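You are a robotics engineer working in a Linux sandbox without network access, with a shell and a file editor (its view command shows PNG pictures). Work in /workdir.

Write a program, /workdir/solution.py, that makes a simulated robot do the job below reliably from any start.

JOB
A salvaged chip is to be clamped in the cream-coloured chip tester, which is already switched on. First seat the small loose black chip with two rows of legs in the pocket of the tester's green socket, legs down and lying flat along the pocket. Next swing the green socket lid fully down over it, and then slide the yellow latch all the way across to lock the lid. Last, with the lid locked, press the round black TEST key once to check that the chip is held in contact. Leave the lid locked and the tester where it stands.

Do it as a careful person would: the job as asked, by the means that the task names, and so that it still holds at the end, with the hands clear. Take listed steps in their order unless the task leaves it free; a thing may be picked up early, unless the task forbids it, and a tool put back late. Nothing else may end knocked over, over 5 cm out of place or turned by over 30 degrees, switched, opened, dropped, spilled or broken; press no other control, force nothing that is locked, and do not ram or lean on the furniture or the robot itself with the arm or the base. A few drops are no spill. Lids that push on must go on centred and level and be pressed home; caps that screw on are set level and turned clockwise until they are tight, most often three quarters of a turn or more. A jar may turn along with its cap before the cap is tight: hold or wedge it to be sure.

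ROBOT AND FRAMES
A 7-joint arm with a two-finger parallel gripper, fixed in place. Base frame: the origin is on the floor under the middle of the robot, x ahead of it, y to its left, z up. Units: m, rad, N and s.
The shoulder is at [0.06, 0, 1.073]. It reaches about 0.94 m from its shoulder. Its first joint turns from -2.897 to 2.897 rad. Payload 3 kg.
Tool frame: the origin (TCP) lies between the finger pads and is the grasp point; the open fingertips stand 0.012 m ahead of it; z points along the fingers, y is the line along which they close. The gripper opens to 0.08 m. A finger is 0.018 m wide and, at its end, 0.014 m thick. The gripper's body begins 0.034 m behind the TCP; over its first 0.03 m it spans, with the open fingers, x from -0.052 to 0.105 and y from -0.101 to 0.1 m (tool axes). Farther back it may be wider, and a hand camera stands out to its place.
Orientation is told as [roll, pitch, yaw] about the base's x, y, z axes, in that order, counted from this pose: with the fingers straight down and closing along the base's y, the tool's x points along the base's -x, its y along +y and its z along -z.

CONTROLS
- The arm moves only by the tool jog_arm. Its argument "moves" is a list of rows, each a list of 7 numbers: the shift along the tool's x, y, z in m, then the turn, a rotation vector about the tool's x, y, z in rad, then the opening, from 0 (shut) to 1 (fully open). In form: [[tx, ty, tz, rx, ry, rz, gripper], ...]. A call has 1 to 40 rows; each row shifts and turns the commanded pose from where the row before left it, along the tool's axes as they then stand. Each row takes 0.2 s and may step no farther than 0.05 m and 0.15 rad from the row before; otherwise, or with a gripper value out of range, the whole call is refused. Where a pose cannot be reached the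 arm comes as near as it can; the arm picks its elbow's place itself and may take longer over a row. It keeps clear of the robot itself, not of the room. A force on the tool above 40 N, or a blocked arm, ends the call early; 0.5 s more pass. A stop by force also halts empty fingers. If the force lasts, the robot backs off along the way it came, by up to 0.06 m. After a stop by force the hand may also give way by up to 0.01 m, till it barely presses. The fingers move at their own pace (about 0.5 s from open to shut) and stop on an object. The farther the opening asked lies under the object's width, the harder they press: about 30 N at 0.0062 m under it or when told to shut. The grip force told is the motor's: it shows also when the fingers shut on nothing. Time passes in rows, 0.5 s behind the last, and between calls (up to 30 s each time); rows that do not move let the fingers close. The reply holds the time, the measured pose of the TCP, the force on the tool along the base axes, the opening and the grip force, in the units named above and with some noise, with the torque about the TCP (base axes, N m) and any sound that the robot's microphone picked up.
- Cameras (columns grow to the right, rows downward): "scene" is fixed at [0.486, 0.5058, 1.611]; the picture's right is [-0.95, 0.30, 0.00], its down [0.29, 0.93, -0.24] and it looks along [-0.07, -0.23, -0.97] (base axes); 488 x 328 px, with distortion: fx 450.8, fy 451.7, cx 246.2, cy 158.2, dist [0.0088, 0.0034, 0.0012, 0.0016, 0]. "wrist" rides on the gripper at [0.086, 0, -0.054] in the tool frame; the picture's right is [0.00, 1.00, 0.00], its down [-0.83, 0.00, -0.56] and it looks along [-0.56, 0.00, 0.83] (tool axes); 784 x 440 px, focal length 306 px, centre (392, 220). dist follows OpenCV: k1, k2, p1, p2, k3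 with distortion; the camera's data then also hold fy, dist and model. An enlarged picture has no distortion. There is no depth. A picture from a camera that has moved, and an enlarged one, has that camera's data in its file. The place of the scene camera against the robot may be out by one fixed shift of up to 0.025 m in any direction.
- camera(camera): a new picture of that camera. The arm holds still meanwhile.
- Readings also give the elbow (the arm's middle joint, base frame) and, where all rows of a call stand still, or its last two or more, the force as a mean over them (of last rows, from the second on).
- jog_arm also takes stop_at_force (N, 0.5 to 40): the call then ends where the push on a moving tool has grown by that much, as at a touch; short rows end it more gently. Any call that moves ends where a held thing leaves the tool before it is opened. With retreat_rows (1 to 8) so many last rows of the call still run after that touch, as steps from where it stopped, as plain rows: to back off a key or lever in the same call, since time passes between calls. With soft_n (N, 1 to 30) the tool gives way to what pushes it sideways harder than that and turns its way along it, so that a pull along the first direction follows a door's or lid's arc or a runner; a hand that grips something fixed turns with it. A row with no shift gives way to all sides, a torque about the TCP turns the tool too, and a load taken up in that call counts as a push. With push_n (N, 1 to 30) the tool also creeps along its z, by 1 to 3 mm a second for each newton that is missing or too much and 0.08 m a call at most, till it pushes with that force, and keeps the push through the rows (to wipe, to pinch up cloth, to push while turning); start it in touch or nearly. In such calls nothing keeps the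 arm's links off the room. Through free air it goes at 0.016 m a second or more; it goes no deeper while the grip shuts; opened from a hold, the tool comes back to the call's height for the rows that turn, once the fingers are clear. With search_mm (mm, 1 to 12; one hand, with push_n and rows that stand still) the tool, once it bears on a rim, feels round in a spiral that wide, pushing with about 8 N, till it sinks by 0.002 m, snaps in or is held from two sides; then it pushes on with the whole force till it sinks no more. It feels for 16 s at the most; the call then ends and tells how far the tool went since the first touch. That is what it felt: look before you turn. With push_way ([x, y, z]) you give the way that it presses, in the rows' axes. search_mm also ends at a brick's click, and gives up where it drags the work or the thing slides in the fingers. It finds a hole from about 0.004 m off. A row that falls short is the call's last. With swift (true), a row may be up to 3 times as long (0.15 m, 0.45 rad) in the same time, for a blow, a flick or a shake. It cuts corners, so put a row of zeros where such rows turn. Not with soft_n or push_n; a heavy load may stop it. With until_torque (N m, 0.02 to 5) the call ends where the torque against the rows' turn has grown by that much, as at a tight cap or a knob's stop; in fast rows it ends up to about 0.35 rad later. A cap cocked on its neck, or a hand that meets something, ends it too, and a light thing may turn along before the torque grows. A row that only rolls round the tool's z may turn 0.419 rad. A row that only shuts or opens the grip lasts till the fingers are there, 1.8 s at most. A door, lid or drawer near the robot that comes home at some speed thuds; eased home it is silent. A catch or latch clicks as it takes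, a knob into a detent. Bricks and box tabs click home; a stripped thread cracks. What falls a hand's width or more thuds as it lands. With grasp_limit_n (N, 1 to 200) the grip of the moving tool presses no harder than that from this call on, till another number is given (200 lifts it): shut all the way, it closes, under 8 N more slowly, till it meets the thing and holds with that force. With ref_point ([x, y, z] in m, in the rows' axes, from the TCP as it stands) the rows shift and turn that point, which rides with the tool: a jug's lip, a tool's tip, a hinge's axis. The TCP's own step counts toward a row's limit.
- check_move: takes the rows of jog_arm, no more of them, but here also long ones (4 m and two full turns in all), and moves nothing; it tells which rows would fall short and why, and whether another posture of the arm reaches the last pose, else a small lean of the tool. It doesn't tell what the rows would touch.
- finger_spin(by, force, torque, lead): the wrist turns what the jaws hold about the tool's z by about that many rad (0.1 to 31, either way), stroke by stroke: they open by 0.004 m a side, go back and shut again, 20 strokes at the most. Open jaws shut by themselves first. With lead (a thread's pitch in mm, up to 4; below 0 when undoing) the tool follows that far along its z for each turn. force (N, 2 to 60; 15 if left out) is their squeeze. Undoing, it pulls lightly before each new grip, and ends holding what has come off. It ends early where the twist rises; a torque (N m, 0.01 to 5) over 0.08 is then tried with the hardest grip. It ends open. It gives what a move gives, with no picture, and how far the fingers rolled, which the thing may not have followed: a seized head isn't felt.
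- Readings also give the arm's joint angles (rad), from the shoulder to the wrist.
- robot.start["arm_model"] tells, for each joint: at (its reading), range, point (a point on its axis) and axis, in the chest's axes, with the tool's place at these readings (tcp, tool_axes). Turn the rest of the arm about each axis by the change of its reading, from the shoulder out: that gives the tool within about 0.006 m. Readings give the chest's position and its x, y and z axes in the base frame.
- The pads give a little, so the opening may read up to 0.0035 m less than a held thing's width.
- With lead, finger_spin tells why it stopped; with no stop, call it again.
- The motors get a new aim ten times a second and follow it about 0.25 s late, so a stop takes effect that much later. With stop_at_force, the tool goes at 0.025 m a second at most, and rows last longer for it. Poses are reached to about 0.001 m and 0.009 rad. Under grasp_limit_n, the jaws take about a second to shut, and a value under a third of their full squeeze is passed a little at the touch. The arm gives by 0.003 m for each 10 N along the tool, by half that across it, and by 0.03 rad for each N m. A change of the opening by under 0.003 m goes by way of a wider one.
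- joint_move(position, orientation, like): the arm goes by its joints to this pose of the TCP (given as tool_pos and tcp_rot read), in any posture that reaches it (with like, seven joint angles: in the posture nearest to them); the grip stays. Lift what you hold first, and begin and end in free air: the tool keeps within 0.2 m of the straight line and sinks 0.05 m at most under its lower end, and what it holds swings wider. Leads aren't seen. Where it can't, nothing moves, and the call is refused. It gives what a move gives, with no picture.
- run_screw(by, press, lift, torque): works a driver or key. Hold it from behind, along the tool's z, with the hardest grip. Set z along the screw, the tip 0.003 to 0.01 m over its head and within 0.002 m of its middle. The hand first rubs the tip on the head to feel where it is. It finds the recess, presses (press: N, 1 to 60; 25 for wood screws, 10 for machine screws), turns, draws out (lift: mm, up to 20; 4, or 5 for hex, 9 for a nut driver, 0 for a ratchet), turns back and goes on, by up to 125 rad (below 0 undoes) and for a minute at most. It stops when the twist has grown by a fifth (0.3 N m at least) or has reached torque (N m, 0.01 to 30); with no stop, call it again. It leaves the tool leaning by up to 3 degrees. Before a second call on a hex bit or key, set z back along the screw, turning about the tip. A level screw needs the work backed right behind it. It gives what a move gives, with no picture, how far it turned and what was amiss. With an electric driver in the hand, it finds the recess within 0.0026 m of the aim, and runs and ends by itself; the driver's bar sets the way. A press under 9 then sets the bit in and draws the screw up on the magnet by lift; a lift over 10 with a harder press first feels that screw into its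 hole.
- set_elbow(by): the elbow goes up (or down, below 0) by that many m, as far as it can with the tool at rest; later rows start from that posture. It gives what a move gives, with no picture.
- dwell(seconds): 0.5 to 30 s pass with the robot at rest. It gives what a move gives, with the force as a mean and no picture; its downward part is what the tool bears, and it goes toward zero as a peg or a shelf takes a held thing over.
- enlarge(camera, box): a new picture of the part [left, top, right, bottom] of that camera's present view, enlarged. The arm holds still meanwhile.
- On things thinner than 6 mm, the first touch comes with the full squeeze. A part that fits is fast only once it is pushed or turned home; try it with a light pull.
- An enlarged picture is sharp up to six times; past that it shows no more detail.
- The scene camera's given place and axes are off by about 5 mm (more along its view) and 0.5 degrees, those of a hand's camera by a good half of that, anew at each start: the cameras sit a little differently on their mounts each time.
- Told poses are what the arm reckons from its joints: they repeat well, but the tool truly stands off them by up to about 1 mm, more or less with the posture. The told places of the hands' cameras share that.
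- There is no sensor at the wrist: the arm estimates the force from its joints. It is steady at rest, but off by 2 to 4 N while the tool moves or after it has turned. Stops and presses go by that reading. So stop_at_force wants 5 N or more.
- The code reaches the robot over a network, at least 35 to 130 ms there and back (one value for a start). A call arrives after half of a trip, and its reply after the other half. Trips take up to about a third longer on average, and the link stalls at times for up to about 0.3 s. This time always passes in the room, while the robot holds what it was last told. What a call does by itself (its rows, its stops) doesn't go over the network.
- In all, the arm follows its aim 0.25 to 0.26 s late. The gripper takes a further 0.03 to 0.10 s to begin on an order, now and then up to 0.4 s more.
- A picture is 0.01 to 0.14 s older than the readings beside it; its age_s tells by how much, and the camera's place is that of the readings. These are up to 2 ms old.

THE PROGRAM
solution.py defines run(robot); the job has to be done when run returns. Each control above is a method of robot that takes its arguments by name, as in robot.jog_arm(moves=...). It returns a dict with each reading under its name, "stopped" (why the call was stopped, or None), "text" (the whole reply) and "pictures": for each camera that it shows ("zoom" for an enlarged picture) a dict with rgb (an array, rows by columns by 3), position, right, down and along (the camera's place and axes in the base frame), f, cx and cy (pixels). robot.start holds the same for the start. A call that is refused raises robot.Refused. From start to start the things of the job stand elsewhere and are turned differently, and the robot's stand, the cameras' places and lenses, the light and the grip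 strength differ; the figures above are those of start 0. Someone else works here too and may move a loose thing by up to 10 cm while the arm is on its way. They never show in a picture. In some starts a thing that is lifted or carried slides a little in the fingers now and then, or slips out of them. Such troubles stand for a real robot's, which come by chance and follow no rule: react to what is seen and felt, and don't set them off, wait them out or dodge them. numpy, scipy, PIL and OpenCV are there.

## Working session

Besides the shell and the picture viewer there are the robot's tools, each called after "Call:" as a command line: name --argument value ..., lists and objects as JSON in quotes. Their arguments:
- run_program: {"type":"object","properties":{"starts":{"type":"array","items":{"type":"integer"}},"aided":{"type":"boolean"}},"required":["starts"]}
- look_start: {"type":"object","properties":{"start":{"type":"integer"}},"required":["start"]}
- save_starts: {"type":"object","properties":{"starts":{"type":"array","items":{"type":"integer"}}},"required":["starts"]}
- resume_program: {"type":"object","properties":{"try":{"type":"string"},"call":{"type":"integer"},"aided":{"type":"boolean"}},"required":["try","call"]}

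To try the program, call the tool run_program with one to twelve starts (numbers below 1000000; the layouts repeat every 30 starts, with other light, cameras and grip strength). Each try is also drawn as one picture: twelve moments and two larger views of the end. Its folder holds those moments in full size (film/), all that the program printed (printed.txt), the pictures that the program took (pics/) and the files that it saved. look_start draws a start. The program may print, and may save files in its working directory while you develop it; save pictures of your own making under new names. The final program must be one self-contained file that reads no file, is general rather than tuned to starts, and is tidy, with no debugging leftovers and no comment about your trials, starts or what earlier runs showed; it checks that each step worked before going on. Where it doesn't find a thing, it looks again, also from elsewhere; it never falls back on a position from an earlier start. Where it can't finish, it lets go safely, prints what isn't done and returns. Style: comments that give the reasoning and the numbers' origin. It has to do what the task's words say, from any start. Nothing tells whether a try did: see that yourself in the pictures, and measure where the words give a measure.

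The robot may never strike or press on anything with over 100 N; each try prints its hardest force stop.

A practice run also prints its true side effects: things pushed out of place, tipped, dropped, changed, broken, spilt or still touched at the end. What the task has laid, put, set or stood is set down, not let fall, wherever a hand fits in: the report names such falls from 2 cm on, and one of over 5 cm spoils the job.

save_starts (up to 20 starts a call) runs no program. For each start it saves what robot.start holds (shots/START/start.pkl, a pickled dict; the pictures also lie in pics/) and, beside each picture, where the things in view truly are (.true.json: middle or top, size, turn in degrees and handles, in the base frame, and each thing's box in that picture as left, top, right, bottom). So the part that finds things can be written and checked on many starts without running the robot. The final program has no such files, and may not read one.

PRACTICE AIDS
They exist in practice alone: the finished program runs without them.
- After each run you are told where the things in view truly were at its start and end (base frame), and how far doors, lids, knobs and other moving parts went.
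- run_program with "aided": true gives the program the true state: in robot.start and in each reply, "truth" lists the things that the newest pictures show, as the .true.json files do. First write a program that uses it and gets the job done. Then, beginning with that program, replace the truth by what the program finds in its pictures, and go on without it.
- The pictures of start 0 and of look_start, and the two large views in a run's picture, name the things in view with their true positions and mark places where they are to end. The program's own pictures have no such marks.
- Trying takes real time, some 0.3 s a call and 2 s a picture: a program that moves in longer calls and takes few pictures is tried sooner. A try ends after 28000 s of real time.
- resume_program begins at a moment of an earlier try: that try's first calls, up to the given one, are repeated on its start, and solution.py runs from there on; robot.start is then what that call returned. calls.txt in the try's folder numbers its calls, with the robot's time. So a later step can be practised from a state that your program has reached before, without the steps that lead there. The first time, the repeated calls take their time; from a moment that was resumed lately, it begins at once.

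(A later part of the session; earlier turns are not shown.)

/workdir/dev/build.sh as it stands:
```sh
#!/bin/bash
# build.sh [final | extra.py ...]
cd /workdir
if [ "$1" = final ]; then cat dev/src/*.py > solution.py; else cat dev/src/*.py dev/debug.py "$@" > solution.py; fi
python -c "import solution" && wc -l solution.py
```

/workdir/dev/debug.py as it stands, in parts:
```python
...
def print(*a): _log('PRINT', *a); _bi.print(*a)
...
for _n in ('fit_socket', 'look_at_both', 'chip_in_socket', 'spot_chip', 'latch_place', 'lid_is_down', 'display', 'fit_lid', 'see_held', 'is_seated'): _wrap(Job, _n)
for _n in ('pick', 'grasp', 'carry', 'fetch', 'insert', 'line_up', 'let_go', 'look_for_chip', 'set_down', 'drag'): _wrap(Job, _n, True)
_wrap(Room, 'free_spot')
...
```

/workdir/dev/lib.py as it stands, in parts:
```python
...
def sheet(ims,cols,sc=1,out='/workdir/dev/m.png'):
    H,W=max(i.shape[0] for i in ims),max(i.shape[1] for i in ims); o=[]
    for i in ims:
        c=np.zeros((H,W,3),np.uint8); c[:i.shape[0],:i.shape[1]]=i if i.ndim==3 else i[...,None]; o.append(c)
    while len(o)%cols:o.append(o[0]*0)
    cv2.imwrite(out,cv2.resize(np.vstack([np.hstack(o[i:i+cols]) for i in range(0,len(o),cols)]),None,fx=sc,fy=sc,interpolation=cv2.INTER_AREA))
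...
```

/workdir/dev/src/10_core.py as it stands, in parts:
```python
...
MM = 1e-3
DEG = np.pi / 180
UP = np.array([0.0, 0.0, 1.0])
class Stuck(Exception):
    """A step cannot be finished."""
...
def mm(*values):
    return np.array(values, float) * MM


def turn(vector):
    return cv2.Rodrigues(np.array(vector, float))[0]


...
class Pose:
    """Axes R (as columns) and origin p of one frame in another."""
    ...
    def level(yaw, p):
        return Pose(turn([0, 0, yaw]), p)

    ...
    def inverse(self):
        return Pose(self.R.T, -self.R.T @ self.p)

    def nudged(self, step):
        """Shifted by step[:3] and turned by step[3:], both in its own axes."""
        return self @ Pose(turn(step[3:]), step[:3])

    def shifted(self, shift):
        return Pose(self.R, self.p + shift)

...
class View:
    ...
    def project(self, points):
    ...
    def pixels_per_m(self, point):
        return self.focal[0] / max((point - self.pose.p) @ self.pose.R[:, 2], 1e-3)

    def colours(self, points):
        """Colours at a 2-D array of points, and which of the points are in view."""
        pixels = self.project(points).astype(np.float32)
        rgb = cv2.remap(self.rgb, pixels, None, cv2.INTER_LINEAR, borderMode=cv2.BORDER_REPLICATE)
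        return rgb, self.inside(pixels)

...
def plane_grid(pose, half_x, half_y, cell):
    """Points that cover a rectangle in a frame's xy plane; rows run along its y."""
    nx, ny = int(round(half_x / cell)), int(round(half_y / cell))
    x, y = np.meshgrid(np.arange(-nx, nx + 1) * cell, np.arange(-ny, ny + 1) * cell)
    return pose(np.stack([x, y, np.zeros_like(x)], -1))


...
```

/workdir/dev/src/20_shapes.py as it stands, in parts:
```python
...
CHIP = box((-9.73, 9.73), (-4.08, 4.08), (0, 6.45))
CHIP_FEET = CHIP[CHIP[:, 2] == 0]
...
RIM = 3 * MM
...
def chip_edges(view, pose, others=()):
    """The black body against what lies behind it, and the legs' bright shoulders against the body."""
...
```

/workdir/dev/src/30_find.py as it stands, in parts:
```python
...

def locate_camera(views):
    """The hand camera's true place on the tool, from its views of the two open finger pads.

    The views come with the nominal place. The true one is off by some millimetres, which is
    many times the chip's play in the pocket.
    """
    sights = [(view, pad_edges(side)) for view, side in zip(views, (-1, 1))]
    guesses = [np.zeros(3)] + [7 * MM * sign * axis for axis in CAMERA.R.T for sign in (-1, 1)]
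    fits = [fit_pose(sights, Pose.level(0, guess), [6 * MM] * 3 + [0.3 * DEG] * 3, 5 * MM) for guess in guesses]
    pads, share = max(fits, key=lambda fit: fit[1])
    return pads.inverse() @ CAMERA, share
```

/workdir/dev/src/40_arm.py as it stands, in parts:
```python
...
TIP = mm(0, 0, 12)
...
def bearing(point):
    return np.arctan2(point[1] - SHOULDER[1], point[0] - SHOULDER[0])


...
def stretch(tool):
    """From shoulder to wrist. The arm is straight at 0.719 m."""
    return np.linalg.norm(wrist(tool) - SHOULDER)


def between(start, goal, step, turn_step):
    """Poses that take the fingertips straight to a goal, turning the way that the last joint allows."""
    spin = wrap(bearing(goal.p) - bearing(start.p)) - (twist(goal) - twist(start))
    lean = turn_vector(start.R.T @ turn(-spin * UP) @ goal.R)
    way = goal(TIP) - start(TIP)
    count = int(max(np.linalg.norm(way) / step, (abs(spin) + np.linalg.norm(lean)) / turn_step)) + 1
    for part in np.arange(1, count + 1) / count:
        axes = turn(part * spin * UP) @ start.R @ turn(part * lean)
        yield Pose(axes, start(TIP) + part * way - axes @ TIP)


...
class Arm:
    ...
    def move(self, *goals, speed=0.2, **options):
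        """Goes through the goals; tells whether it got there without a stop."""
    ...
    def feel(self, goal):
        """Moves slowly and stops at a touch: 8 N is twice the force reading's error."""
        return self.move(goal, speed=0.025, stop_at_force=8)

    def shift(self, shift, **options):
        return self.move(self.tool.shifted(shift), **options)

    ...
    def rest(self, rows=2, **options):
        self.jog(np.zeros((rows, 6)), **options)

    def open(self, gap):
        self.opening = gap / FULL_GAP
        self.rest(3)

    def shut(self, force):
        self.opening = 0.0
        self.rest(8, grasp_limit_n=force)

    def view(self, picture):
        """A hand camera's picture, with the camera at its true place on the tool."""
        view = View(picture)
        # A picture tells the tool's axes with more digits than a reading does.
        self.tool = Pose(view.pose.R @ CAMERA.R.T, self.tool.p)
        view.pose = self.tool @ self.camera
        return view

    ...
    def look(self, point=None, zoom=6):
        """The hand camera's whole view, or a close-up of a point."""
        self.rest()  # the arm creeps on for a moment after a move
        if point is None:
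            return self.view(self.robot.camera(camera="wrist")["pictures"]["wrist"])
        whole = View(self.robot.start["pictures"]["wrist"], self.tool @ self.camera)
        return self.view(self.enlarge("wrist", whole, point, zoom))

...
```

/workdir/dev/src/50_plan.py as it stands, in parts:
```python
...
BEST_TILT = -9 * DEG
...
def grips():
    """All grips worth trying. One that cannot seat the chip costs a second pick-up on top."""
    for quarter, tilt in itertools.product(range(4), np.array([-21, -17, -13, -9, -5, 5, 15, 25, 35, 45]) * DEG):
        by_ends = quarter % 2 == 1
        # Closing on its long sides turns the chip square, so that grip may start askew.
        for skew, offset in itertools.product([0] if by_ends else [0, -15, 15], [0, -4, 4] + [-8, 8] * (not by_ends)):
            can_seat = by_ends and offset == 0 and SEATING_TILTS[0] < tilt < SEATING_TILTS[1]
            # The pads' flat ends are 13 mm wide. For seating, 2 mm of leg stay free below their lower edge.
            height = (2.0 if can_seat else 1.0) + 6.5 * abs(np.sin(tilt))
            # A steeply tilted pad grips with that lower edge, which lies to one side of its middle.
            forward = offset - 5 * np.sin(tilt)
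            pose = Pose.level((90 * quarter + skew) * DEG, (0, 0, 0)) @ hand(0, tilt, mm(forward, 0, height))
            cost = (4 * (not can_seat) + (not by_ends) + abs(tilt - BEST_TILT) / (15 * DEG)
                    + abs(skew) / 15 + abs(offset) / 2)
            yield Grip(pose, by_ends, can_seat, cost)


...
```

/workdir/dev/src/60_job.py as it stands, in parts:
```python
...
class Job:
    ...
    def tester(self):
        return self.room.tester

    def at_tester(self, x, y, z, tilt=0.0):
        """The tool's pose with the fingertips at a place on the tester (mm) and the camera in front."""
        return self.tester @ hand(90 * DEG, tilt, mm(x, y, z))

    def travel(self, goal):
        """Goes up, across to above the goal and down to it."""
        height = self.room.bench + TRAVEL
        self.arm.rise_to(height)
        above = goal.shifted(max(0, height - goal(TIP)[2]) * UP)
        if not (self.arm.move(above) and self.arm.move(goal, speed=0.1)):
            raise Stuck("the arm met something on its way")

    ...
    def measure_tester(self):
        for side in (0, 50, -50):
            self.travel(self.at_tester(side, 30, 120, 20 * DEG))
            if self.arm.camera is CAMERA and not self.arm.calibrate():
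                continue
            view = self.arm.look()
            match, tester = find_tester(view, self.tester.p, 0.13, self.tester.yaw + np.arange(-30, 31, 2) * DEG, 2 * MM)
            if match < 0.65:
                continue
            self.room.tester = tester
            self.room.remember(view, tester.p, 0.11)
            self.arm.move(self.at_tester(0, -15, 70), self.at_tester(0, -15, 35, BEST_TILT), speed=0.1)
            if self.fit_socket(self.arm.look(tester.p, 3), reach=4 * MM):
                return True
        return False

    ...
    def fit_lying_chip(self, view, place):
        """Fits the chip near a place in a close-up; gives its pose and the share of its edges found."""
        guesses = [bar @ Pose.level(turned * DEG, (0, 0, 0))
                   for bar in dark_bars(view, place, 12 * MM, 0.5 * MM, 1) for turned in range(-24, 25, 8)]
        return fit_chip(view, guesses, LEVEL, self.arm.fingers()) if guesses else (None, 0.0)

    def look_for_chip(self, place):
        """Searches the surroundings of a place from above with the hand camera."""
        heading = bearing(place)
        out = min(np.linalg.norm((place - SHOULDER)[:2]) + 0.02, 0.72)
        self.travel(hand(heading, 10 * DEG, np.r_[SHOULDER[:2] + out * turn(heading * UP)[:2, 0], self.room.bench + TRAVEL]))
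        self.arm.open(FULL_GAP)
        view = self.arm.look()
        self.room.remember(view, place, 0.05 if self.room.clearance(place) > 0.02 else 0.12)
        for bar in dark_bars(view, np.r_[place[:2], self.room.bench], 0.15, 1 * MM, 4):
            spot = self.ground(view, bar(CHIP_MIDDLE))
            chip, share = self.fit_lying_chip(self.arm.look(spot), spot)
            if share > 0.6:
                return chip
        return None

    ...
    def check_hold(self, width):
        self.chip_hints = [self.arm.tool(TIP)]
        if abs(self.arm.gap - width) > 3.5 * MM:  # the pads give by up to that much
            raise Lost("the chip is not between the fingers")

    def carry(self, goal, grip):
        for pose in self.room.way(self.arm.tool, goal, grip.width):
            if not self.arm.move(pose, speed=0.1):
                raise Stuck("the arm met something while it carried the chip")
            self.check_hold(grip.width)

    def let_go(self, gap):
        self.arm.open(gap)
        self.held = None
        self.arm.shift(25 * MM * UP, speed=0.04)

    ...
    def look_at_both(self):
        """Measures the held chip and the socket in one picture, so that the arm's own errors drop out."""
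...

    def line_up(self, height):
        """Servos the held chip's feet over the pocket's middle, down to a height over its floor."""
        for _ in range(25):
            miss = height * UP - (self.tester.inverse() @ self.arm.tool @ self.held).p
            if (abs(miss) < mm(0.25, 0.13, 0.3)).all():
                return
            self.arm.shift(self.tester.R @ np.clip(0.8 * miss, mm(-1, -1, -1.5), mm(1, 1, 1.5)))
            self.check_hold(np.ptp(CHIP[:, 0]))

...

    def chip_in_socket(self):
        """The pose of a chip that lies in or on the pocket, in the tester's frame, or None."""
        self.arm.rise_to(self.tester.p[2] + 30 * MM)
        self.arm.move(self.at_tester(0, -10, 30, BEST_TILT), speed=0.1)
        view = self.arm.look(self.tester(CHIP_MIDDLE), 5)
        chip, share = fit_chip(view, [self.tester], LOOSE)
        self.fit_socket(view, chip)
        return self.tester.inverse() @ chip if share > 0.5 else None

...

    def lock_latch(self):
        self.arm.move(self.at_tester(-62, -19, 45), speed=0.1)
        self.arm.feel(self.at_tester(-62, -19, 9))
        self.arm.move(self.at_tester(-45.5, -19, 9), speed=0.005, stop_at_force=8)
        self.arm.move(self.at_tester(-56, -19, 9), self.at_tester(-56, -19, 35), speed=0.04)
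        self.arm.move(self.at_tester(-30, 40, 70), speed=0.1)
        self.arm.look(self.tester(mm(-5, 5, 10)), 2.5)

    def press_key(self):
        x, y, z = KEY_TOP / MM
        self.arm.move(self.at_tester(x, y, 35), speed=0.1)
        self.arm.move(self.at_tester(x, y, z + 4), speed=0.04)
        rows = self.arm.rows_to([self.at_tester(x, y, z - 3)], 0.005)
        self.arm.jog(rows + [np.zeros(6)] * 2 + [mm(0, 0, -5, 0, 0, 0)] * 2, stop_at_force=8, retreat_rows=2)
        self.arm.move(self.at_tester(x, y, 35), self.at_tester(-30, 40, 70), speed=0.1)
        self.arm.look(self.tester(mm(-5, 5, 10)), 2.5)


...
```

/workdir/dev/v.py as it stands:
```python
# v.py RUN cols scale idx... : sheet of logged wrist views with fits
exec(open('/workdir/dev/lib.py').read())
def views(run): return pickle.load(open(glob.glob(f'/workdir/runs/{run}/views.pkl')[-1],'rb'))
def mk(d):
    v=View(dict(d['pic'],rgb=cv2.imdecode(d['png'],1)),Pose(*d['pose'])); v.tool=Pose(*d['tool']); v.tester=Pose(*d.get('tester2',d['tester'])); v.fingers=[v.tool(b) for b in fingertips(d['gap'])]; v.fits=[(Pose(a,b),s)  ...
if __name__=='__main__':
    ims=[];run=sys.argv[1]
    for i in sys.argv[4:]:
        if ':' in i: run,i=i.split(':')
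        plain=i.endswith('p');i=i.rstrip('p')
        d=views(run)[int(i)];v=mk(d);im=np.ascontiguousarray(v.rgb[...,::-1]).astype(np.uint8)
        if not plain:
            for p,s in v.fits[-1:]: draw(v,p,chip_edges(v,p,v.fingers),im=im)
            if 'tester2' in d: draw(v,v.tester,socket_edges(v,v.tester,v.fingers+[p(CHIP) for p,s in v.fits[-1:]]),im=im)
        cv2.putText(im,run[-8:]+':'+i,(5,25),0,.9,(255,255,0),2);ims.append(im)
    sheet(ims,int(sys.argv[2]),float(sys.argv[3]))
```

View /workdir/dev/m.png

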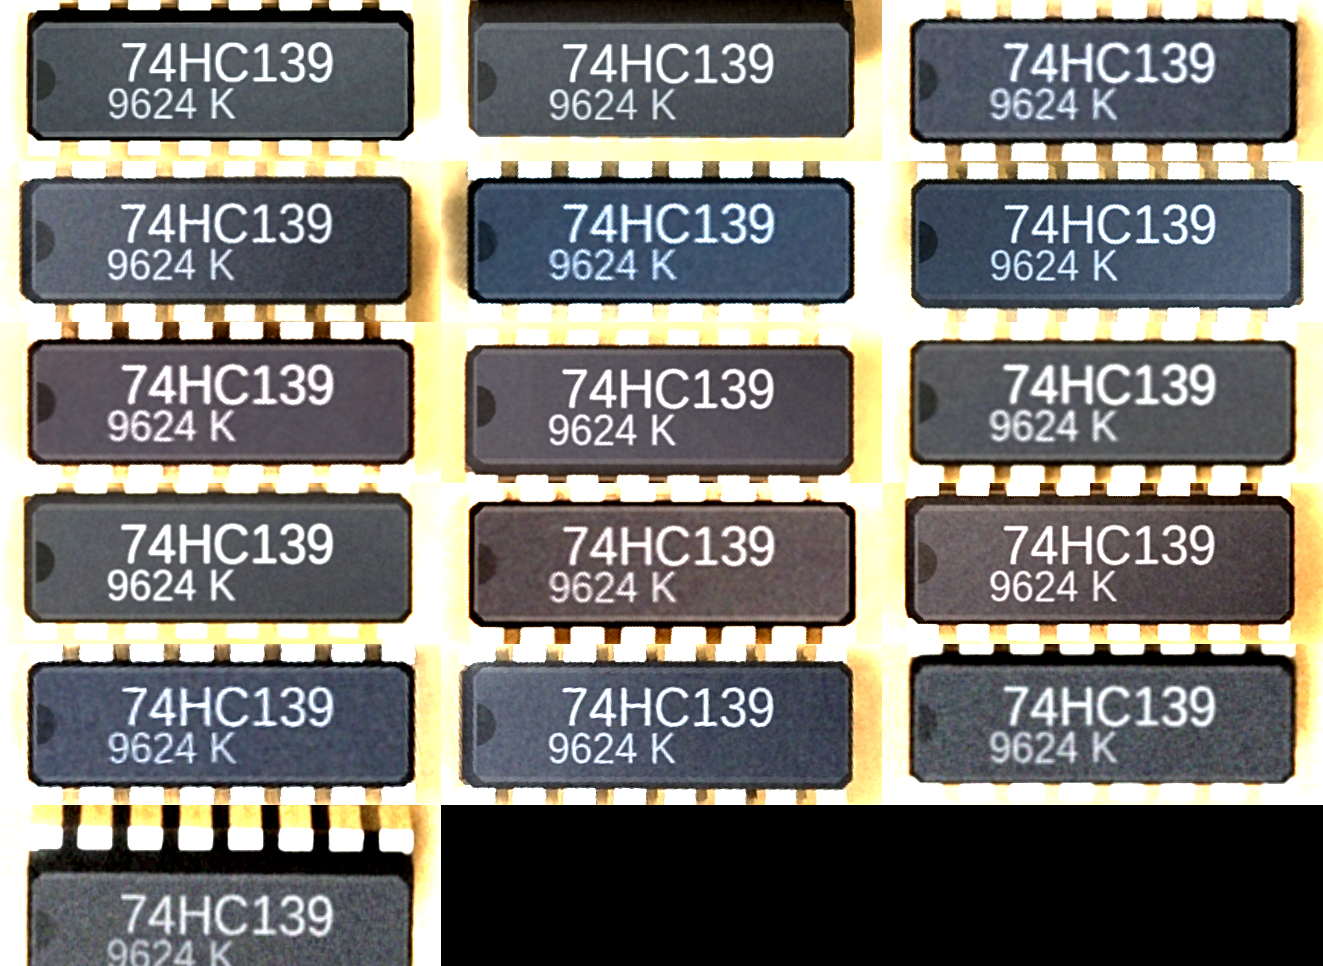

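```bash
cd /workdir && python - <<'E'
import re
def sub(f,a,b):
    s=open(f).read(); assert s.count(a)==1,(f,a,s.count(a)); open(f,'w').write(s.replace(a,b))
def between(f,a,b,new):
    s=open(f).read(); i=s.index(a); j=s.index(b,i); open(f,'w').write(s[:i]+new+s[j:])
sub('dev/src/30_find.py','def locate_camera(views):','''def with_notch(view, chip):
    """The chip's pose, turned end for end if that is needed to have its notch at -x."""
    def shade(x, y, half_x):
        patch = plane_grid(chip.nudged(mm(x, y, 6.45, 0, 0, 0)), half_x * MM, 0.5 * MM, 0.1 * MM)
        return view.colours(patch)[0].mean()

    def signs(end):
        """The notch is darker than the top beside it, and the upper line of print is the longer one."""
        return shade(7 * end, 0, 0.4) - shade(8.8 * end, 0, 0.3) + shade(3 * end, -1.1 * end, 1.8)

    return chip if signs(-1) > signs(1) else chip @ Pose.level(np.pi, (0, 0, 0))


def locate_camera(views):''')
sub('dev/src/40_arm.py','def between(','''def within_reach(tool):
    """The pose, drawn toward the robot if the arm would be nearly straight in it."""
    while stretch(tool) > 0.7:
        tool = tool.shifted(turn(bearing(tool.p) * UP) @ mm(-5, 0, 0))
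    return tool


def between(''')
sub('dev/src/50_plan.py','can_seat = by_ends and','can_seat = quarter == 1 and')
J='dev/src/60_job.py'
sub(J,'self.travel(self.at_tester(side, 30, 120, 20 * DEG))','self.travel(within_reach(self.at_tester(side, 30, 120, 20 * DEG)))')
sub(J,'''            chip, share = self.fit_lying_chip(self.arm.look(spot), spot)
            if share > 0.6:
                return chip
''','''            close = self.arm.look(spot)
            chip, share = self.fit_lying_chip(close, spot)
            if share > 0.6:
                return with_notch(close, chip)
''')
between(J,'    def line_up(','    def chip_in_socket','''    def held_place(self):
        """The held chip's pose in the tester's frame, as the arm reckons it."""
        return self.tester.inverse() @ self.arm.tool @ self.held

    def lower_into_pocket(self, aim):
        for _ in range(30):
            asked = self.held_place().p[2]
            while True:
                self.arm.shift(-0.5 * MM * UP)
                self.check_hold(np.ptp(CHIP[:, 0]))
                miss = self.held_place().p - aim
                height, asked = miss[2], min(miss[2], asked - 0.5 * MM)
                if height < RIM - 1.3 * MM:
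                    return True
                if -0.5 * MM < height - RIM < 1.0 * MM and (abs(miss[:2]) > mm(0.5, 0.35)).any():
                    break
                if height - asked > 1.8 * MM and height < RIM + 1 * MM:
                    return False
            again = self.arm.tool.shifted(self.tester.R @ np.r_[-0.5 * miss[:2], RIM + 1.5 * MM - height])
            self.arm.move(again.shifted(3 * MM * UP), again, speed=0.005)
        return False

    def insert(self, grip):
        self.carry(self.at_tester(15, -36, 16), grip)
        self.arm.move(self.at_tester(0, -1, 16, BEST_TILT), speed=0.04)
        self.check_hold(grip.width)
        for y in (0, 0.3, -0.3, 0.6, -0.6):
            aim = mm(0, y, 0)
            for height in (5 * MM, 2 * MM):
                self.look_at_both()
                self.arm.move(self.tester @ Pose.level(0, aim + (RIM + height) * UP) @ self.held.inverse(), speed=0.01)
            went_in = self.lower_into_pocket(aim)
            chip = self.look_at_both()
            if went_in and chip(CHIP_FEET)[:, 2].max() < RIM - 0.5 * MM:
                self.let_go(grip.gap)
                return
            self.arm.shift(6 * MM * UP, speed=0.01)
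        raise Stuck("the chip does not go into the pocket")

''')
between(J,'    def lock_latch(','    def press_key','''    def lock_latch(self):
        self.arm.move(self.at_tester(-10, -19, 35), speed=0.1)
        self.arm.open(70 * MM)
        self.arm.feel(self.at_tester(-9, -19, 7))
        self.arm.move(self.at_tester(-6.5, -19, 7))
        self.arm.opening = 48 / 80
        self.arm.rest(12, grasp_limit_n=7)
        self.arm.open(62 * MM)
        self.arm.move(self.at_tester(-6.5, -19, 35), speed=0.04)
        self.arm.shut(20)
        self.arm.move(self.at_tester(-30, 40, 70), speed=0.1)
        self.arm.look(self.tester(mm(-5, 5, 10)), 2.5)

''')
E
cat > dev/ed.py <<'E'
def sub(f,a,b):
    f='/workdir/dev/'+f; s=open(f).read(); assert s.count(a)==1,(f,a,s.count(a)); open(f,'w').write(s.replace(a,b))
def span(f,a,b,new):
    f='/workdir/dev/'+f; s=open(f).read(); i=s.index(a); j=s.index(b,i) if b else len(s); open(f,'w').write(s[:i]+new+s[j:])
C,S,F,A,P,J=['src/'+n+'.py' for n in('10_core','20_shapes','30_find','40_arm','50_plan','60_job')]
E
sed -i "s/'line_up', 'let_go'/'lower_into_pocket', 'let_go'/" dev/debug.py
cat > dev/x1.py <<'E'

_g=Job.grasp
def _g2(s,chip,grip):
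    a=s.arm;g=chip@grip.pose
    a.feel(g);a.move(g.shifted(-8*MM*UP),speed=.003,stop_at_force=6)
    print('touch bench: tip over feet',round((a.tool(TIP)[2]-chip.p[2])*1e3,2),'model',round(6.5*abs(a.tool.R[2,0]),2),'chip z',chip.p[2].round(4),'bench',round(s.room.bench,4),a.stopped)
    a.move(g.shifted(4*MM*UP));return _g(s,chip,grip)
Job.grasp=_g2
_m=Job.measure_tester
def _m2(s):
    r=_m(s);a=s.arm;a.open(.02);a.move(s.at_tester(10,-30,30));a.feel(s.at_tester(10,-30,4));a.move(s.at_tester(10,-30,-5),speed=.003,stop_at_force=6)
    print('touch case',(s.tester.inverse()(a.tool(TIP))*1e3).round(2),s.tester.p[2].round(4),a.stopped);a.shift(.02*UP);return r
Job.measure_tester=_m2
E
dev/build.sh dev/x1.py
```

```text
1206 solution.py
```

Call:
run_program --starts '[0,4,7]'

```text
start 0: the program ran to its end; ended at 128 s after 98 calls; force stops 0; side effects: none; picture: runs/013_start0/film.png
truly, at the start (base frame, m): logic chip middle [0.505, 0.471, 0.743], turned -68.0 degrees; test socket top [0.645, 0.4, 0.774], turned -90.0 degrees; test socket lid middle [0.667, 0.4, 0.806], turned to 100.0 degrees (shut 0.0, open 100.0); test socket latch middle [0.626, 0.433, 0.785], slid to 0.0 (shut 0.007, open 0.0); test key middle [0.588, 0.365, 0.776], slid to -0.0 (shut 0.0, open 0.002)
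truly, at the end (base frame, m): test socket top [0.645, 0.399, 0.774], turned -90.0 degrees; test socket lid middle [0.638, 0.399, 0.783], turned to -0.0 degrees (shut 0.0, open 100.0); test socket latch middle [0.626, 0.425, 0.785], slid to 0.007 (shut 0.007, open 0.0); test key middle [0.588, 0.364, 0.776], slid to -0.0 (shut 0.0, open 0.002); chip tester middle [0.64, 0.399, 0.763], turned -90.0 degrees; supply trimmer middle [0.646, 0.355, 0.777], turned to 120.0 degrees (shut 0.0, open 240.0); small blue board middle [0.924, 0.465, 0.742], turned -84.0 degrees; hot plate dial middle [0.906, 0.3, 0.771], turned to 0.0 degrees (shut 0.0, open 180.0); spare circuit board middle [0.79, 0.695, 0.761], turned -90.0 degrees; fume fan switch middle [0.955, 0.54, 0.759], slid to 0.0 (shut 0.0, open 0.01); perfboard middle [0.924, 0.6, 0.741], turned -90.0 degrees; hot plate middle [0.98, 0.34, 0.781], turned -90.0 degrees; fume fan middle [1.0, 0.57, 0.821], turned -90.0 degrees; hot plate cord middle [1.061, 0.452, 0.75]; black test lead middle [0.795, 0.068, 0.747]; black probe middle [0.919, 0.1, 0.747], turned -90.0 degrees
truly, parts that move: test socket lid turns from 0 (shut) to 100 (open) degrees: 100 at the start, -0 to 100 on the way, -0 at the end; test socket latch slides from 7 (shut) to 0 (open) mm: 0 at the start, 0 to 7 on the way, 7 at the end; test key slides from 0 (shut) to 2 (open) mm: -0 at the start, -0 to -0 on the way, -0 at the end; supply trimmer turns from 0 (shut) to 240 (open) degrees: 120 at the start, 120 to 120 on the way, 120 at the end; chip tester switch slides from 0 (shut) to 10 (open) mm: 10 at the start, 10 to 10 on the way, 10 at the end; hot plate dial turns from 0 (shut) to 180 (open) degrees: 0 at the start, 0 to 0 on the way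, 0 at the end; fume fan switch slides from 0 (shut) to 10 (open) mm: 0 at the start, 0 to 0 on the way, 0 at the end
touch case [  9.5  -29.83   0.79] 0.7722 stopped in row 10: the force on the tool changed by as much as was asked; the commanded pose now lies on the row's line, as far along as the tool got
Done: find the tester.
touch bench: tip over feet 1.38 model 0.56 chip z 0.7386 bench 0.7382 stopped in row 8: the force on the tool changed by as much as was asked; the commanded pose now lies on the row's line, as far along as the tool got
Done: seat the chip.
Done: shut the lid.
Done: lock the latch.
Done: press TEST.

start 4: the program ran to its end; ended at 144 s after 102 calls; force stops 0; side effects: none; picture: runs/013_start4/film.png
truly, at the start (base frame, m): logic chip middle [0.16, 0.779, 0.743], turned -52.0 degrees; test socket top [0.35, 0.595, 0.774], turned 0.0 degrees; test socket lid middle [0.35, 0.617, 0.806], turned to 100.0 degrees (shut 0.0, open 100.0); test socket latch middle [0.317, 0.576, 0.785], slid to 0.0 (shut 0.007, open 0.0); test key middle [0.385, 0.538, 0.776], slid to -0.0 (shut 0.0, open 0.002); spare circuit board middle [0.055, 0.74, 0.761], turned 0.0 degrees; green pump nozzle middle [-0.032, 0.729, 0.75], turned 87.0 degrees; yellow pocket screwdriver middle [-0.084, 0.697, 0.746], turned 92.0 degrees; chip tester switch middle [0.325, 0.535, 0.779], slid to 0.01 (shut 0.0, open 0.01); chip tester middle [0.35, 0.59, 0.763], turned 0.0 degrees; red soldering iron middle [-0.028, 0.88, 0.801], turned 90.0 degrees; iron stand middle [-0.02, 0.88, 0.779], turned 0.0 degrees; perfboard middle [0.15, 0.874, 0.741], turned 0.0 degrees; dusty filter middle [0.18, 0.928, 0.848], turned 0.0 degrees
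truly, at the end (base frame, m): test socket top [0.35, 0.595, 0.774], turned 0.0 degrees; test socket lid middle [0.35, 0.588, 0.783], turned to -0.0 degrees (shut 0.0, open 100.0); test socket latch middle [0.325, 0.576, 0.785], slid to 0.007 (shut 0.007, open 0.0); test key middle [0.386, 0.538, 0.776], slid to -0.0 (shut 0.0, open 0.002); chip tester middle [0.35, 0.59, 0.763], turned 0.0 degrees; supply trimmer middle [0.394, 0.596, 0.777], turned to 120.0 degrees (shut 0.0, open 240.0); chip tester switch middle [0.326, 0.535, 0.779], slid to 0.01 (shut 0.0, open 0.01); small blue board middle [0.285, 0.874, 0.742], turned 6.0 degrees; hot plate dial middle [0.45, 0.856, 0.771], turned to 0.0 degrees (shut 0.0, open 180.0); spare circuit board middle [0.055, 0.74, 0.761], turned 0.0 degrees; fume fan switch middle [0.21, 0.905, 0.759], slid to 0.0 (shut 0.0, open 0.01); perfboard middle [0.15, 0.874, 0.741], turned 0.0 degrees; hot plate middle [0.41, 0.93, 0.781], turned 0.0 degrees; dusty filter middle [0.18, 0.928, 0.848], turned 0.0 degrees; fume fan middle [0.18, 0.95, 0.821], turned 0.0 degrees; green pump nozzle middle [-0.032, 0.729, 0.75], turned 87.0 degrees
truly, parts that move: test socket lid turns from 0 (shut) to 100 (open) degrees: 100 at the start, -0 to 100 on the way, -0 at the end; test socket latch slides from 7 (shut) to 0 (open) mm: 0 at the start, 0 to 7 on the way, 7 at the end; test key slides from 0 (shut) to 2 (open) mm: -0 at the start, -0 to -0 on the way, -0 at the end; chip tester switch slides from 0 (shut) to 10 (open) mm: 10 at the start, 10 to 10 on the way, 10 at the end; hot plate dial turns from 0 (shut) to 180 (open) degrees: 0 at the start, 0 to 0 on the way, 0 at the end; fume fan switch slides from 0 (shut) to 10 (open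) mm: 0 at the start, 0 to 0 on the way, 0 at the end; supply trimmer turns from 0 (shut) to 240 (open) degrees: 120 at the start, 120 to 120 on the way, 120 at the end
touch case [  9.61 -30.38   0.82] 0.7734 stopped in row 11: the force on the tool changed by as much as was asked; the commanded pose now lies on the row's line, as far along as the tool got
Done: find the tester.
touch bench: tip over feet 2.35 model 1.04 chip z 0.7395 bench 0.7394 stopped in row 8: the force on the tool changed by as much as was asked; the commanded pose now lies on the row's line, as far along as the tool got
Done: seat the chip.
Done: shut the lid.
Done: lock the latch.
Done: press TEST.

start 7: the program ran to its end; ended at 141 s after 104 calls; force stops 0; side effects: none; picture: runs/013_start7/film.png
truly, at the start (base frame, m): logic chip middle [0.638, 0.481, 0.743], turned 126.0 degrees; test socket top [0.545, 0.35, 0.774], turned -90.0 degrees; test socket lid middle [0.567, 0.35, 0.806], turned to 100.0 degrees (shut 0.0, open 100.0); test socket latch middle [0.526, 0.383, 0.785], slid to 0.0 (shut 0.007, open 0.0); test key middle [0.488, 0.315, 0.776], slid to -0.0 (shut 0.0, open 0.002); supply trimmer middle [0.546, 0.306, 0.777], turned to 120.0 degrees (shut 0.0, open 240.0); chip tester switch middle [0.485, 0.375, 0.779], slid to 0.01 (shut 0.0, open 0.01); chip tester middle [0.54, 0.35, 0.763], turned -90.0 degrees; black test lead middle [0.695, 0.017, 0.747]
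truly, at the end (base frame, m): test socket top [0.545, 0.35, 0.774], turned -90.0 degrees; test socket lid middle [0.538, 0.35, 0.783], turned to -0.0 degrees (shut 0.0, open 100.0); test socket latch middle [0.526, 0.376, 0.785], slid to 0.007 (shut 0.007, open 0.0); test key middle [0.488, 0.315, 0.776], slid to -0.0 (shut 0.0, open 0.002); chip tester middle [0.54, 0.35, 0.763], turned -90.0 degrees; supply trimmer middle [0.546, 0.306, 0.777], turned to 120.0 degrees (shut 0.0, open 240.0); small blue board middle [0.824, 0.415, 0.742], turned -84.0 degrees; hot plate dial middle [0.807, 0.25, 0.771], turned to 0.0 degrees (shut 0.0, open 180.0); spare circuit board middle [0.69, 0.645, 0.761], turned -90.0 degrees; perfboard middle [0.824, 0.55, 0.741], turned -90.0 degrees; hot plate middle [0.88, 0.29, 0.781], turned -90.0 degrees; dusty filter middle [0.878, 0.52, 0.848], turned -90.0 degrees; fume fan middle [0.9, 0.52, 0.821], turned -90.0 degrees; hot plate cord middle [0.961, 0.402, 0.75]; black test lead middle [0.695, 0.017, 0.747]; black probe middle [0.819, 0.049, 0.747], turned -90.0 degrees
truly, parts that move: test socket lid turns from 0 (shut) to 100 (open) degrees: 100 at the start, -0 to 100 on the way, -0 at the end; test socket latch slides from 7 (shut) to 0 (open) mm: 0 at the start, 0 to 7 on the way, 7 at the end; test key slides from 0 (shut) to 2 (open) mm: -0 at the start, -0 to -0 on the way, -0 at the end; supply trimmer turns from 0 (shut) to 240 (open) degrees: 120 at the start, 120 to 120 on the way, 120 at the end; chip tester switch slides from 0 (shut) to 10 (open) mm: 10 at the start, 10 to 10 on the way, 10 at the end; hot plate dial turns from 0 (shut) to 180 (open) degrees: 0 at the start, 0 to 0 on the way, 0 at the end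; fume fan switch slides from 0 (shut) to 10 (open) mm: 0 at the start, 0 to 0 on the way, 0 at the end
touch case [  9.52 -29.83   0.83] 0.7742 stopped in row 12: the force on the tool changed by as much as was asked; the commanded pose now lies on the row's line, as far along as the tool got
Done: find the tester.
touch bench: tip over feet 1.49 model 0.56 chip z 0.7404 bench 0.7402 stopped in row 6: the force on the tool changed by as much as was asked; the commanded pose now lies on the row's line, as far along as the tool got
Done: seat the chip.
Done: shut the lid.
Done: lock the latch.
Done: press TEST.
```

```bash
cd /workdir && python dev/v.py 013_start0 3 .55 -5 -4 -1 013_start4:-5 -4 -1 013_start7:-5 -4 -1; for s in 0 4 7; do echo S$s; grep GRIP runs/013_start$s/log.txt; sed -n '/> insert/,/= chip_in/p' runs/013_start$s/log.txt | grep -v "VIEW\|fit_socket" | sed 's/  */ /g; s/tilt.* F/F/' | cut -c1-120 | tail -n +7; done
```

```text
S0
GRIP Grip ends=True seat=True tilt=-5 tip=[0.   0.44 2.57] cost=0.3 [ -70.04 -141.58  -33.72    0.01   -0.     21.32] risk 1.697 stretch 0.5553
 t60 tip [ 15.5 -36.3 16.3] F [-1.2 -0.2 -0.7] chip [ 15.46 -37.14 14.17 -4.7 -0.17 -0.14]
 t61 tip [-1. -1. 16.2] F [-1.7 -0.3 -1. ] chip [-0.94 -1.53 14.02 4.01 -0.06 -0.15]
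 t62 tip [-0.7 -1.1 16. ] F [-1.5 -0.1 -1. ] chip [-0.64 -1.62 13.82 4.01 -0.06 -0.21]
= fit_chip ([-0.59 -1.14 13.63 5.3 -0.29 -0.64], 1)
 tester [645.04 398.98 772.37 0. 0. -90.64]
= look_at_both [-0.25 -1.06 13.46 5.3 -0.29 -0.48]
 t64 tip [ 0.6 0.2 10.1] F [-2. -0.6 -0.6] chip [ 0.66 -0.02 7.65 -0.17 -0.08 -0. ]
 t65 tip [ 0.3 0.1 10.4] F [-1.9 -0.3 -0.9] chip [ 0.36 -0.12 7.95 -0.17 -0.08 0.11]
= fit_chip ([ 0.32 0.1 7.94 5.45 -0.03 0.3 ], 0.9256)
 tester [644.9 399.14 772.41 0. 0. -90.62]
= look_at_both [ 0.48 0.24 7.9 5.45 -0.03 0.28]
 t66 tip [-0.1 0.7 7.6] F [-1.6 -0.6 0.1] chip [-0.05 0.4 5.19 0.14 0.07 0.03]
> lower_into_pocket
 t67 tip [0.3 0.3 6.4] F [-1.8 -1.2 -0.3] chip [ 0.25 0. 3.99 0.14 0.07 -0.03]
 t68 tip [0.3 0.4 6.4] F [-1.8 -1.1 -0.4] chip [ 0.25 0.1 3.99 0.14 0.07 -0.03]
 t68 tip [0.2 0.3 5.3] F [-1.5 -0.8 0. ] chip [ 0.15 0. 2.89 0.14 0.07 -0.03]
 t69 tip [0.1 0.4 5.5] F [-1.6 -0.9 -0.2] chip [ 0.05 0.1 3.09 0.14 0.07 -0.03]
 t70 tip [0.3 0.3 4.3] F [-1.1 -1. -0.1] chip [ 0.25 0. 1.89 0.14 0.07 -0.03]
 t71 tip [0.3 0.3 4.6] F [-0.9 -0.9 -0.5] chip [ 0.25 0. 2.19 0.14 0.07 -0.03]
 t72 tip [0.3 0.3 4. ] F [-0.9 -0.7 0.9] chip [ 0.25 0. 1.59 0.14 0.07 -0.03]
= lower_into_pocket True
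 t72 tip [0.3 0.3 4. ] F [-0.8 -0.5 1. ] chip [ 0.25 0. 1.59 0.14 0.07 -0.03]
= fit_chip ([0.23 0.16 1.5 0.31 0.17 0.03], 0.9835)
 tester [644.95 399.04 772.14 0. 0. -90.65]
= look_at_both [0.13 0.11 1.77 0.31 0.17 0.07]
> let_go
 t74 tip [0.2 0.2 4.4] F [-0.7 -0.6 -0. ] chip [0.13 0.08 1.87 0.22 0.17 0.15]
 t75 tip [ 0.1 -0.2 28.5] F [-0.5 -0.6 -1.1] 
 t76 tip [-0.3 -9.3 30.9] F [-0.6 -1. -0.2] 
 t77 tip [-0.3 -9.3 30.9] F [-0.5 -1.1 -0.3] 
= fit_chip ([-0.64 0.1 -0.12 8.62 0.9 1.61], 0.8293)
 tester [645.05 399.05 772.15 0. 0. -90.64]
= chip_in_socket [-0.63 0. -0.13 8.62 0.9 1.59]
S4
GRIP Grip ends=True seat=True tilt=-9 tip=[0.   0.78 3.02] cost=0.0 [-190.16  185.03  -36.71   -0.02   -0.05  -52.2 ] risk 2.46 stretch 0.6871
 t68 tip [ 14.7 -36.1 15.4] F [ 0.6 -0.3 0.8] chip [ 14.7 -37.84 12.51 -9.34 0.28 -0.15]
 t69 tip [ 14.8 -36.1 16.6] F [ 0.6 -1.1 0.2] chip [ 14.79 -37.84 13.71 -9.34 0.28 -0.27]
 t71 tip [-0.2 -0.9 15.7] F [ 0. -0.4 -0.5] chip [-0.19 -2.07 12.53 -0. 0.45 0.21]
 t72 tip [ 0. -1. 15.9] F [ 0.2 0.1 -0.5] chip [ 0.01 -2.18 12.73 -0. 0.45 0.09]
= fit_chip ([ 0.11 -1.97 12.61 1. 0.23 -0.53], 0.9922)
 tester [350.25 595.32 773.46 0. 0. 0.12]
= look_at_both [-0.03 -2.19 12.52 1. 0.23 -0.55]
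 t73 tip [ 0.3 1.1 11.5] F [0.1 1.1 0.9] chip [ 0.46 0.05 8.21 0. -0.46 -0.21]
 t74 tip [ 0.1 1.1 11.6] F [0.6 0.6 0.5] chip [ 0.25 0.08 8.31 0.12 -0.46 -0.16]
= fit_chip ([ 0.25 0.45 8.18 5.21 -0.49 -0.17], 0.9297)
 tester [350.25 595.43 773.39 0. 0. -0.07]
= look_at_both [ 0.25 0.34 8.25 5.21 -0.49 0.02]
 t76 tip [-0.9 0.6 8.3] F [-1.8 0. 0. ] chip [-0.78 -0.31 5.02 0.13 0.4 0.02]
> lower_into_pocket
 t77 tip [-0.7 0.4 7.4] F [-0.2 -0.3 1.2] chip [-0.55 -0.51 4.12 0.13 0.29 0.02]
 t78 tip [-0.7 0.4 7.4] F [-0.3 0.4 1.9] chip [-0.55 -0.51 4.12 0.13 0.29 0.02]
 t78 tip [-0.8 1.8 6.8] F [-0.8 -0.9 1.1] chip [-0.66 0.89 3.52 0.13 0.29 0.02]
 t81 tip [-0.3 1. 7.8] F [-0.3 0.3 -1.4] chip [-0.15 0.09 4.52 0.13 0.29 0.02]
 t82 tip [-0.3 1. 6.7] F [-0.5 0.8 -0.5] chip [-0.15 0.09 3.42 0.13 0.29 0.02]
 t82 tip [-0.3 1.1 6.7] F [-1. 0.5 -1. ] chip [-0.16 0.19 3.42 0.13 0.29 0.02]
 t83 tip [-0.4 1. 5.7] F [-1.2 -1. 0.2] chip [-0.25 0.09 2.42 0.13 0.29 0.02]
 t84 tip [-0.4 1.1 5.8] F [-0.8 -1.3 -0.3] chip [-0.26 0.19 2.52 0.13 0.29 0.02]
 t85 tip [-0.6 0.8 4.8] F [-0.4 -1.5 0.7] chip [-0.45 -0.11 1.52 0.13 0.29 0.02]
= lower_into_pocket True
 t86 tip [-0.5 0.9 4.9] F [-0.2 -1.3 0.9] chip [-0.35 -0.01 1.62 0.13 0.29 0.02]
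= fit_chip ([-0.27 0.13 2.05 4.59 -0.32 -0.78], 0.9268)
 tester [350.17 595.26 773.37 0. 0. -0.02]
= look_at_both [-0.19 0.3 2.07 4.59 -0.32 -0.83]
> let_go
 t88 tip [-0.4 1.1 4.9] F [-0.7 -1. 0.5] chip [-0.17 0.28 2.07 4.54 -0.4 -0.9 ]
 t90 tip [ 0.6 0.8 29.7] F [-0.5 -0.3 -0.4] 
 t91 tip [-1. -9.8 30.9] F [ 0.3 -0.4 0. ] 
 t92 tip [ -0.8 -10. 30.5] F [-1.6 -0.6 0.6] 
= fit_chip ([-0.56 0.5 -0.06 8.73 1.61 1.47], 0.8487)
 tester [350.12 595.34 773.33 0. 0. 0.13]
= chip_in_socket [-0.51 0.43 -0.01 8.73 1.61 1.33]
S7
GRIP Grip ends=True seat=True tilt=-5 tip=[0.   0.44 2.57] cost=0.3 [-131.67   91.95  -34.13    0.01    0.01 -144.18] risk 0.6877 stretch 0.6911
 t67 tip [ 15.6 -35.4 15.6] F [-5.6 1.6 -5.8] chip [ 15.62 -36.01 12.78 -4.93 -0.07 -0.27]
 t68 tip [ 14.9 -36.9 15.8] F [-4. 1. -5.6] chip [ 14.92 -37.59 12.99 -5.21 -0.41 -0.16]
 t69 tip [-0.2 -0. 16.5] F [-6.2 1.1 -6.9] chip [-0.21 -0.18 13.57 3.95 -0.1 -0.41]
 t70 tip [-0.2 -0.2 16.6] F [-5.8 1.1 -6.7] chip [-0.21 -0.38 13.67 3.95 -0.1 -0.29]
= fit_chip ([-0.14 -0.14 13.83 5.12 -0.39 -1.37], 0.9769)
 tester [546.09 349.41 774.24 0. 0. -90.25]
= look_at_both [-0.11 -0.25 13.75 5.12 -0.39 -1.38]
 t72 tip [-0.3 -0.5 10.3] F [-3. 0.3 -5.3] chip [-0.19 -0.62 7.54 0.18 0.13 -0.24]
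 t73 tip [-0.1 -0.5 10.4] F [-3.1 0.5 -5.3] chip [ 0.01 -0.62 7.64 0.18 0.13 -0.24]
= fit_chip ([-0.19 -0.3 7.6 6.23 1.23 1.54], 0.9016)
 tester [545.98 349.37 774.2 0. 0. -90.29]
= look_at_both [-0.23 -0.19 7.65 6.23 1.23 1.57]
 t74 tip [0.7 1.2 7.9] F [-2.8 2.5 -5.4] chip [ 0.66 1.04 5.12 0.09 -0.22 0.21]
> lower_into_pocket
 t75 tip [0.7 1. 8. ] F [-2.8 2.6 -5.1] chip [ 0.66 0.84 5.22 0.09 -0.22 0.21]
 t76 tip [0.6 1. 6.9] F [-2.4 2.8 -5.1] chip [ 0.56 0.84 4.12 0.09 -0.22 0.21]
 t76 tip [0.6 0.9 6.9] F [-2.6 2.7 -5.1] chip [ 0.56 0.74 4.12 0.09 -0.22 0.21]
 t77 tip [0.6 1. 6.4] F [-2.9 2.1 -3.7] chip [ 0.53 0.84 3.62 0.09 -0.11 0.21]
 t79 tip [ 0.2 -0. 6.4] F [-2.1 2.1 -3.7] chip [ 0.16 -0.17 3.62 0.09 -0.22 0.21]
 t80 tip [ 0.2 -0. 6.5] F [-2.5 2.3 -3.9] chip [ 0.16 -0.17 3.72 0.09 -0.22 0.21]
 t81 tip [ 0.1 -0. 5.8] F [-2.2 2.1 -3.8] chip [ 0.06 -0.17 3.02 0.09 -0.22 0.21]
 t82 tip [ 0.1 -0. 5.8] F [-2.5 2.1 -3.8] chip [ 0.06 -0.17 3.02 0.09 -0.22 0.21]
 t82 tip [-0.1 -0. 4.7] F [-2.8 1.9 -3.1] chip [-0.14 -0.17 1.92 0.09 -0.22 0.21]
 t83 tip [-0.1 -0. 4.8] F [-2.5 1.7 -3. ] chip [-0.14 -0.17 2.02 0.09 -0.22 0.21]
 t84 tip [-0.1 -0. 4.4] F [-3.1 0.9 -1.6] chip [-0.17 -0.14 1.62 0.21 -0.11 0.21]
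= lower_into_pocket True
 t85 tip [-0.1 -0. 4.4] F [-2.9 1.1 -1.6] chip [-0.17 -0.14 1.62 0.21 -0.11 0.21]
= fit_chip ([-0.16 -0.04 1.54 0.33 -0.16 0.16], 0.9597)
 tester [546.09 349.39 774.08 0. 0. -90.34]
= look_at_both [-0.15 -0.15 1.67 0.33 -0.16 0.21]
> let_go
 t87 tip [0.1 0. 4.6] F [-3.2 1.5 -2. ] chip [ 0.05 -0.01 1.77 0.1 -0.16 0.26]
 t88 tip [ 0.1 -0.4 29.2] F [-4.3 2.1 -6.4] 
 t89 tip [ 0.1 -9.3 29.5] F [-3.9 2.6 -3.8] 
 t90 tip [-0.1 -9.4 29.5] F [-4. 2.2 -3.7] 
= fit_chip ([ 0.09 0.23 -0.09 8.88 -0.68 -2.45], 0.878)
 tester [546.07 349.55 774.11 0. 0. -90.2 ]
= chip_in_socket [ 0.25 0.25 -0.12 8.88 -0.68 -2.58]
```

View /workdir/dev/m.png

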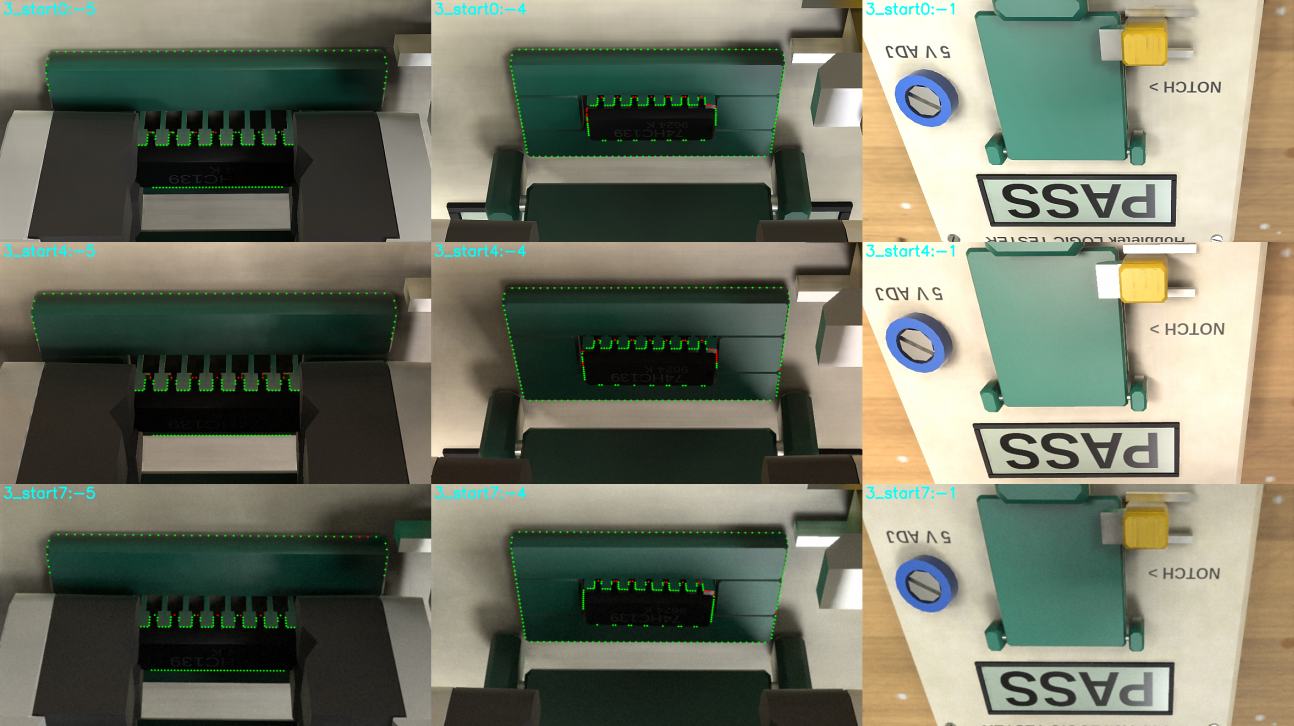

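```bash
cd /workdir
cat > dev/t12.py <<'E'
__name__='x';exec(open('/workdir/dev/v.py').read())
ims=[]
for r in('013_start0','013_start4','013_start7'):
    vs=views(r)
    for i in(-7,-6,-5,-4):
        v=mk(vs[i]);p=v.fits[-1][0];c=v.project(p(mm(-5.5,0,3.5)));s=v.pixels_per_m(p.p)*1e-3
        k=32/s;M=np.array([[k,0,165-k*c[0]],[0,k,175-k*c[1]]])
        im=cv2.warpAffine(v.rgb[...,::-1],M,(330,340),flags=cv2.INTER_CUBIC);im=(np.clip(im/255,0,1)**.55*255).astype(np.uint8)
        for a in v.project(p(chip_edges(v,p,v.fingers).points)): cv2.circle(im,tuple(int(x) for x in (M@np.r_[a,1]).round()),1,(0,0,255),-1)
        ims.append(im)
sheet(ims,4,1)
E
python dev/t12.py
```

```text
(no output)
```

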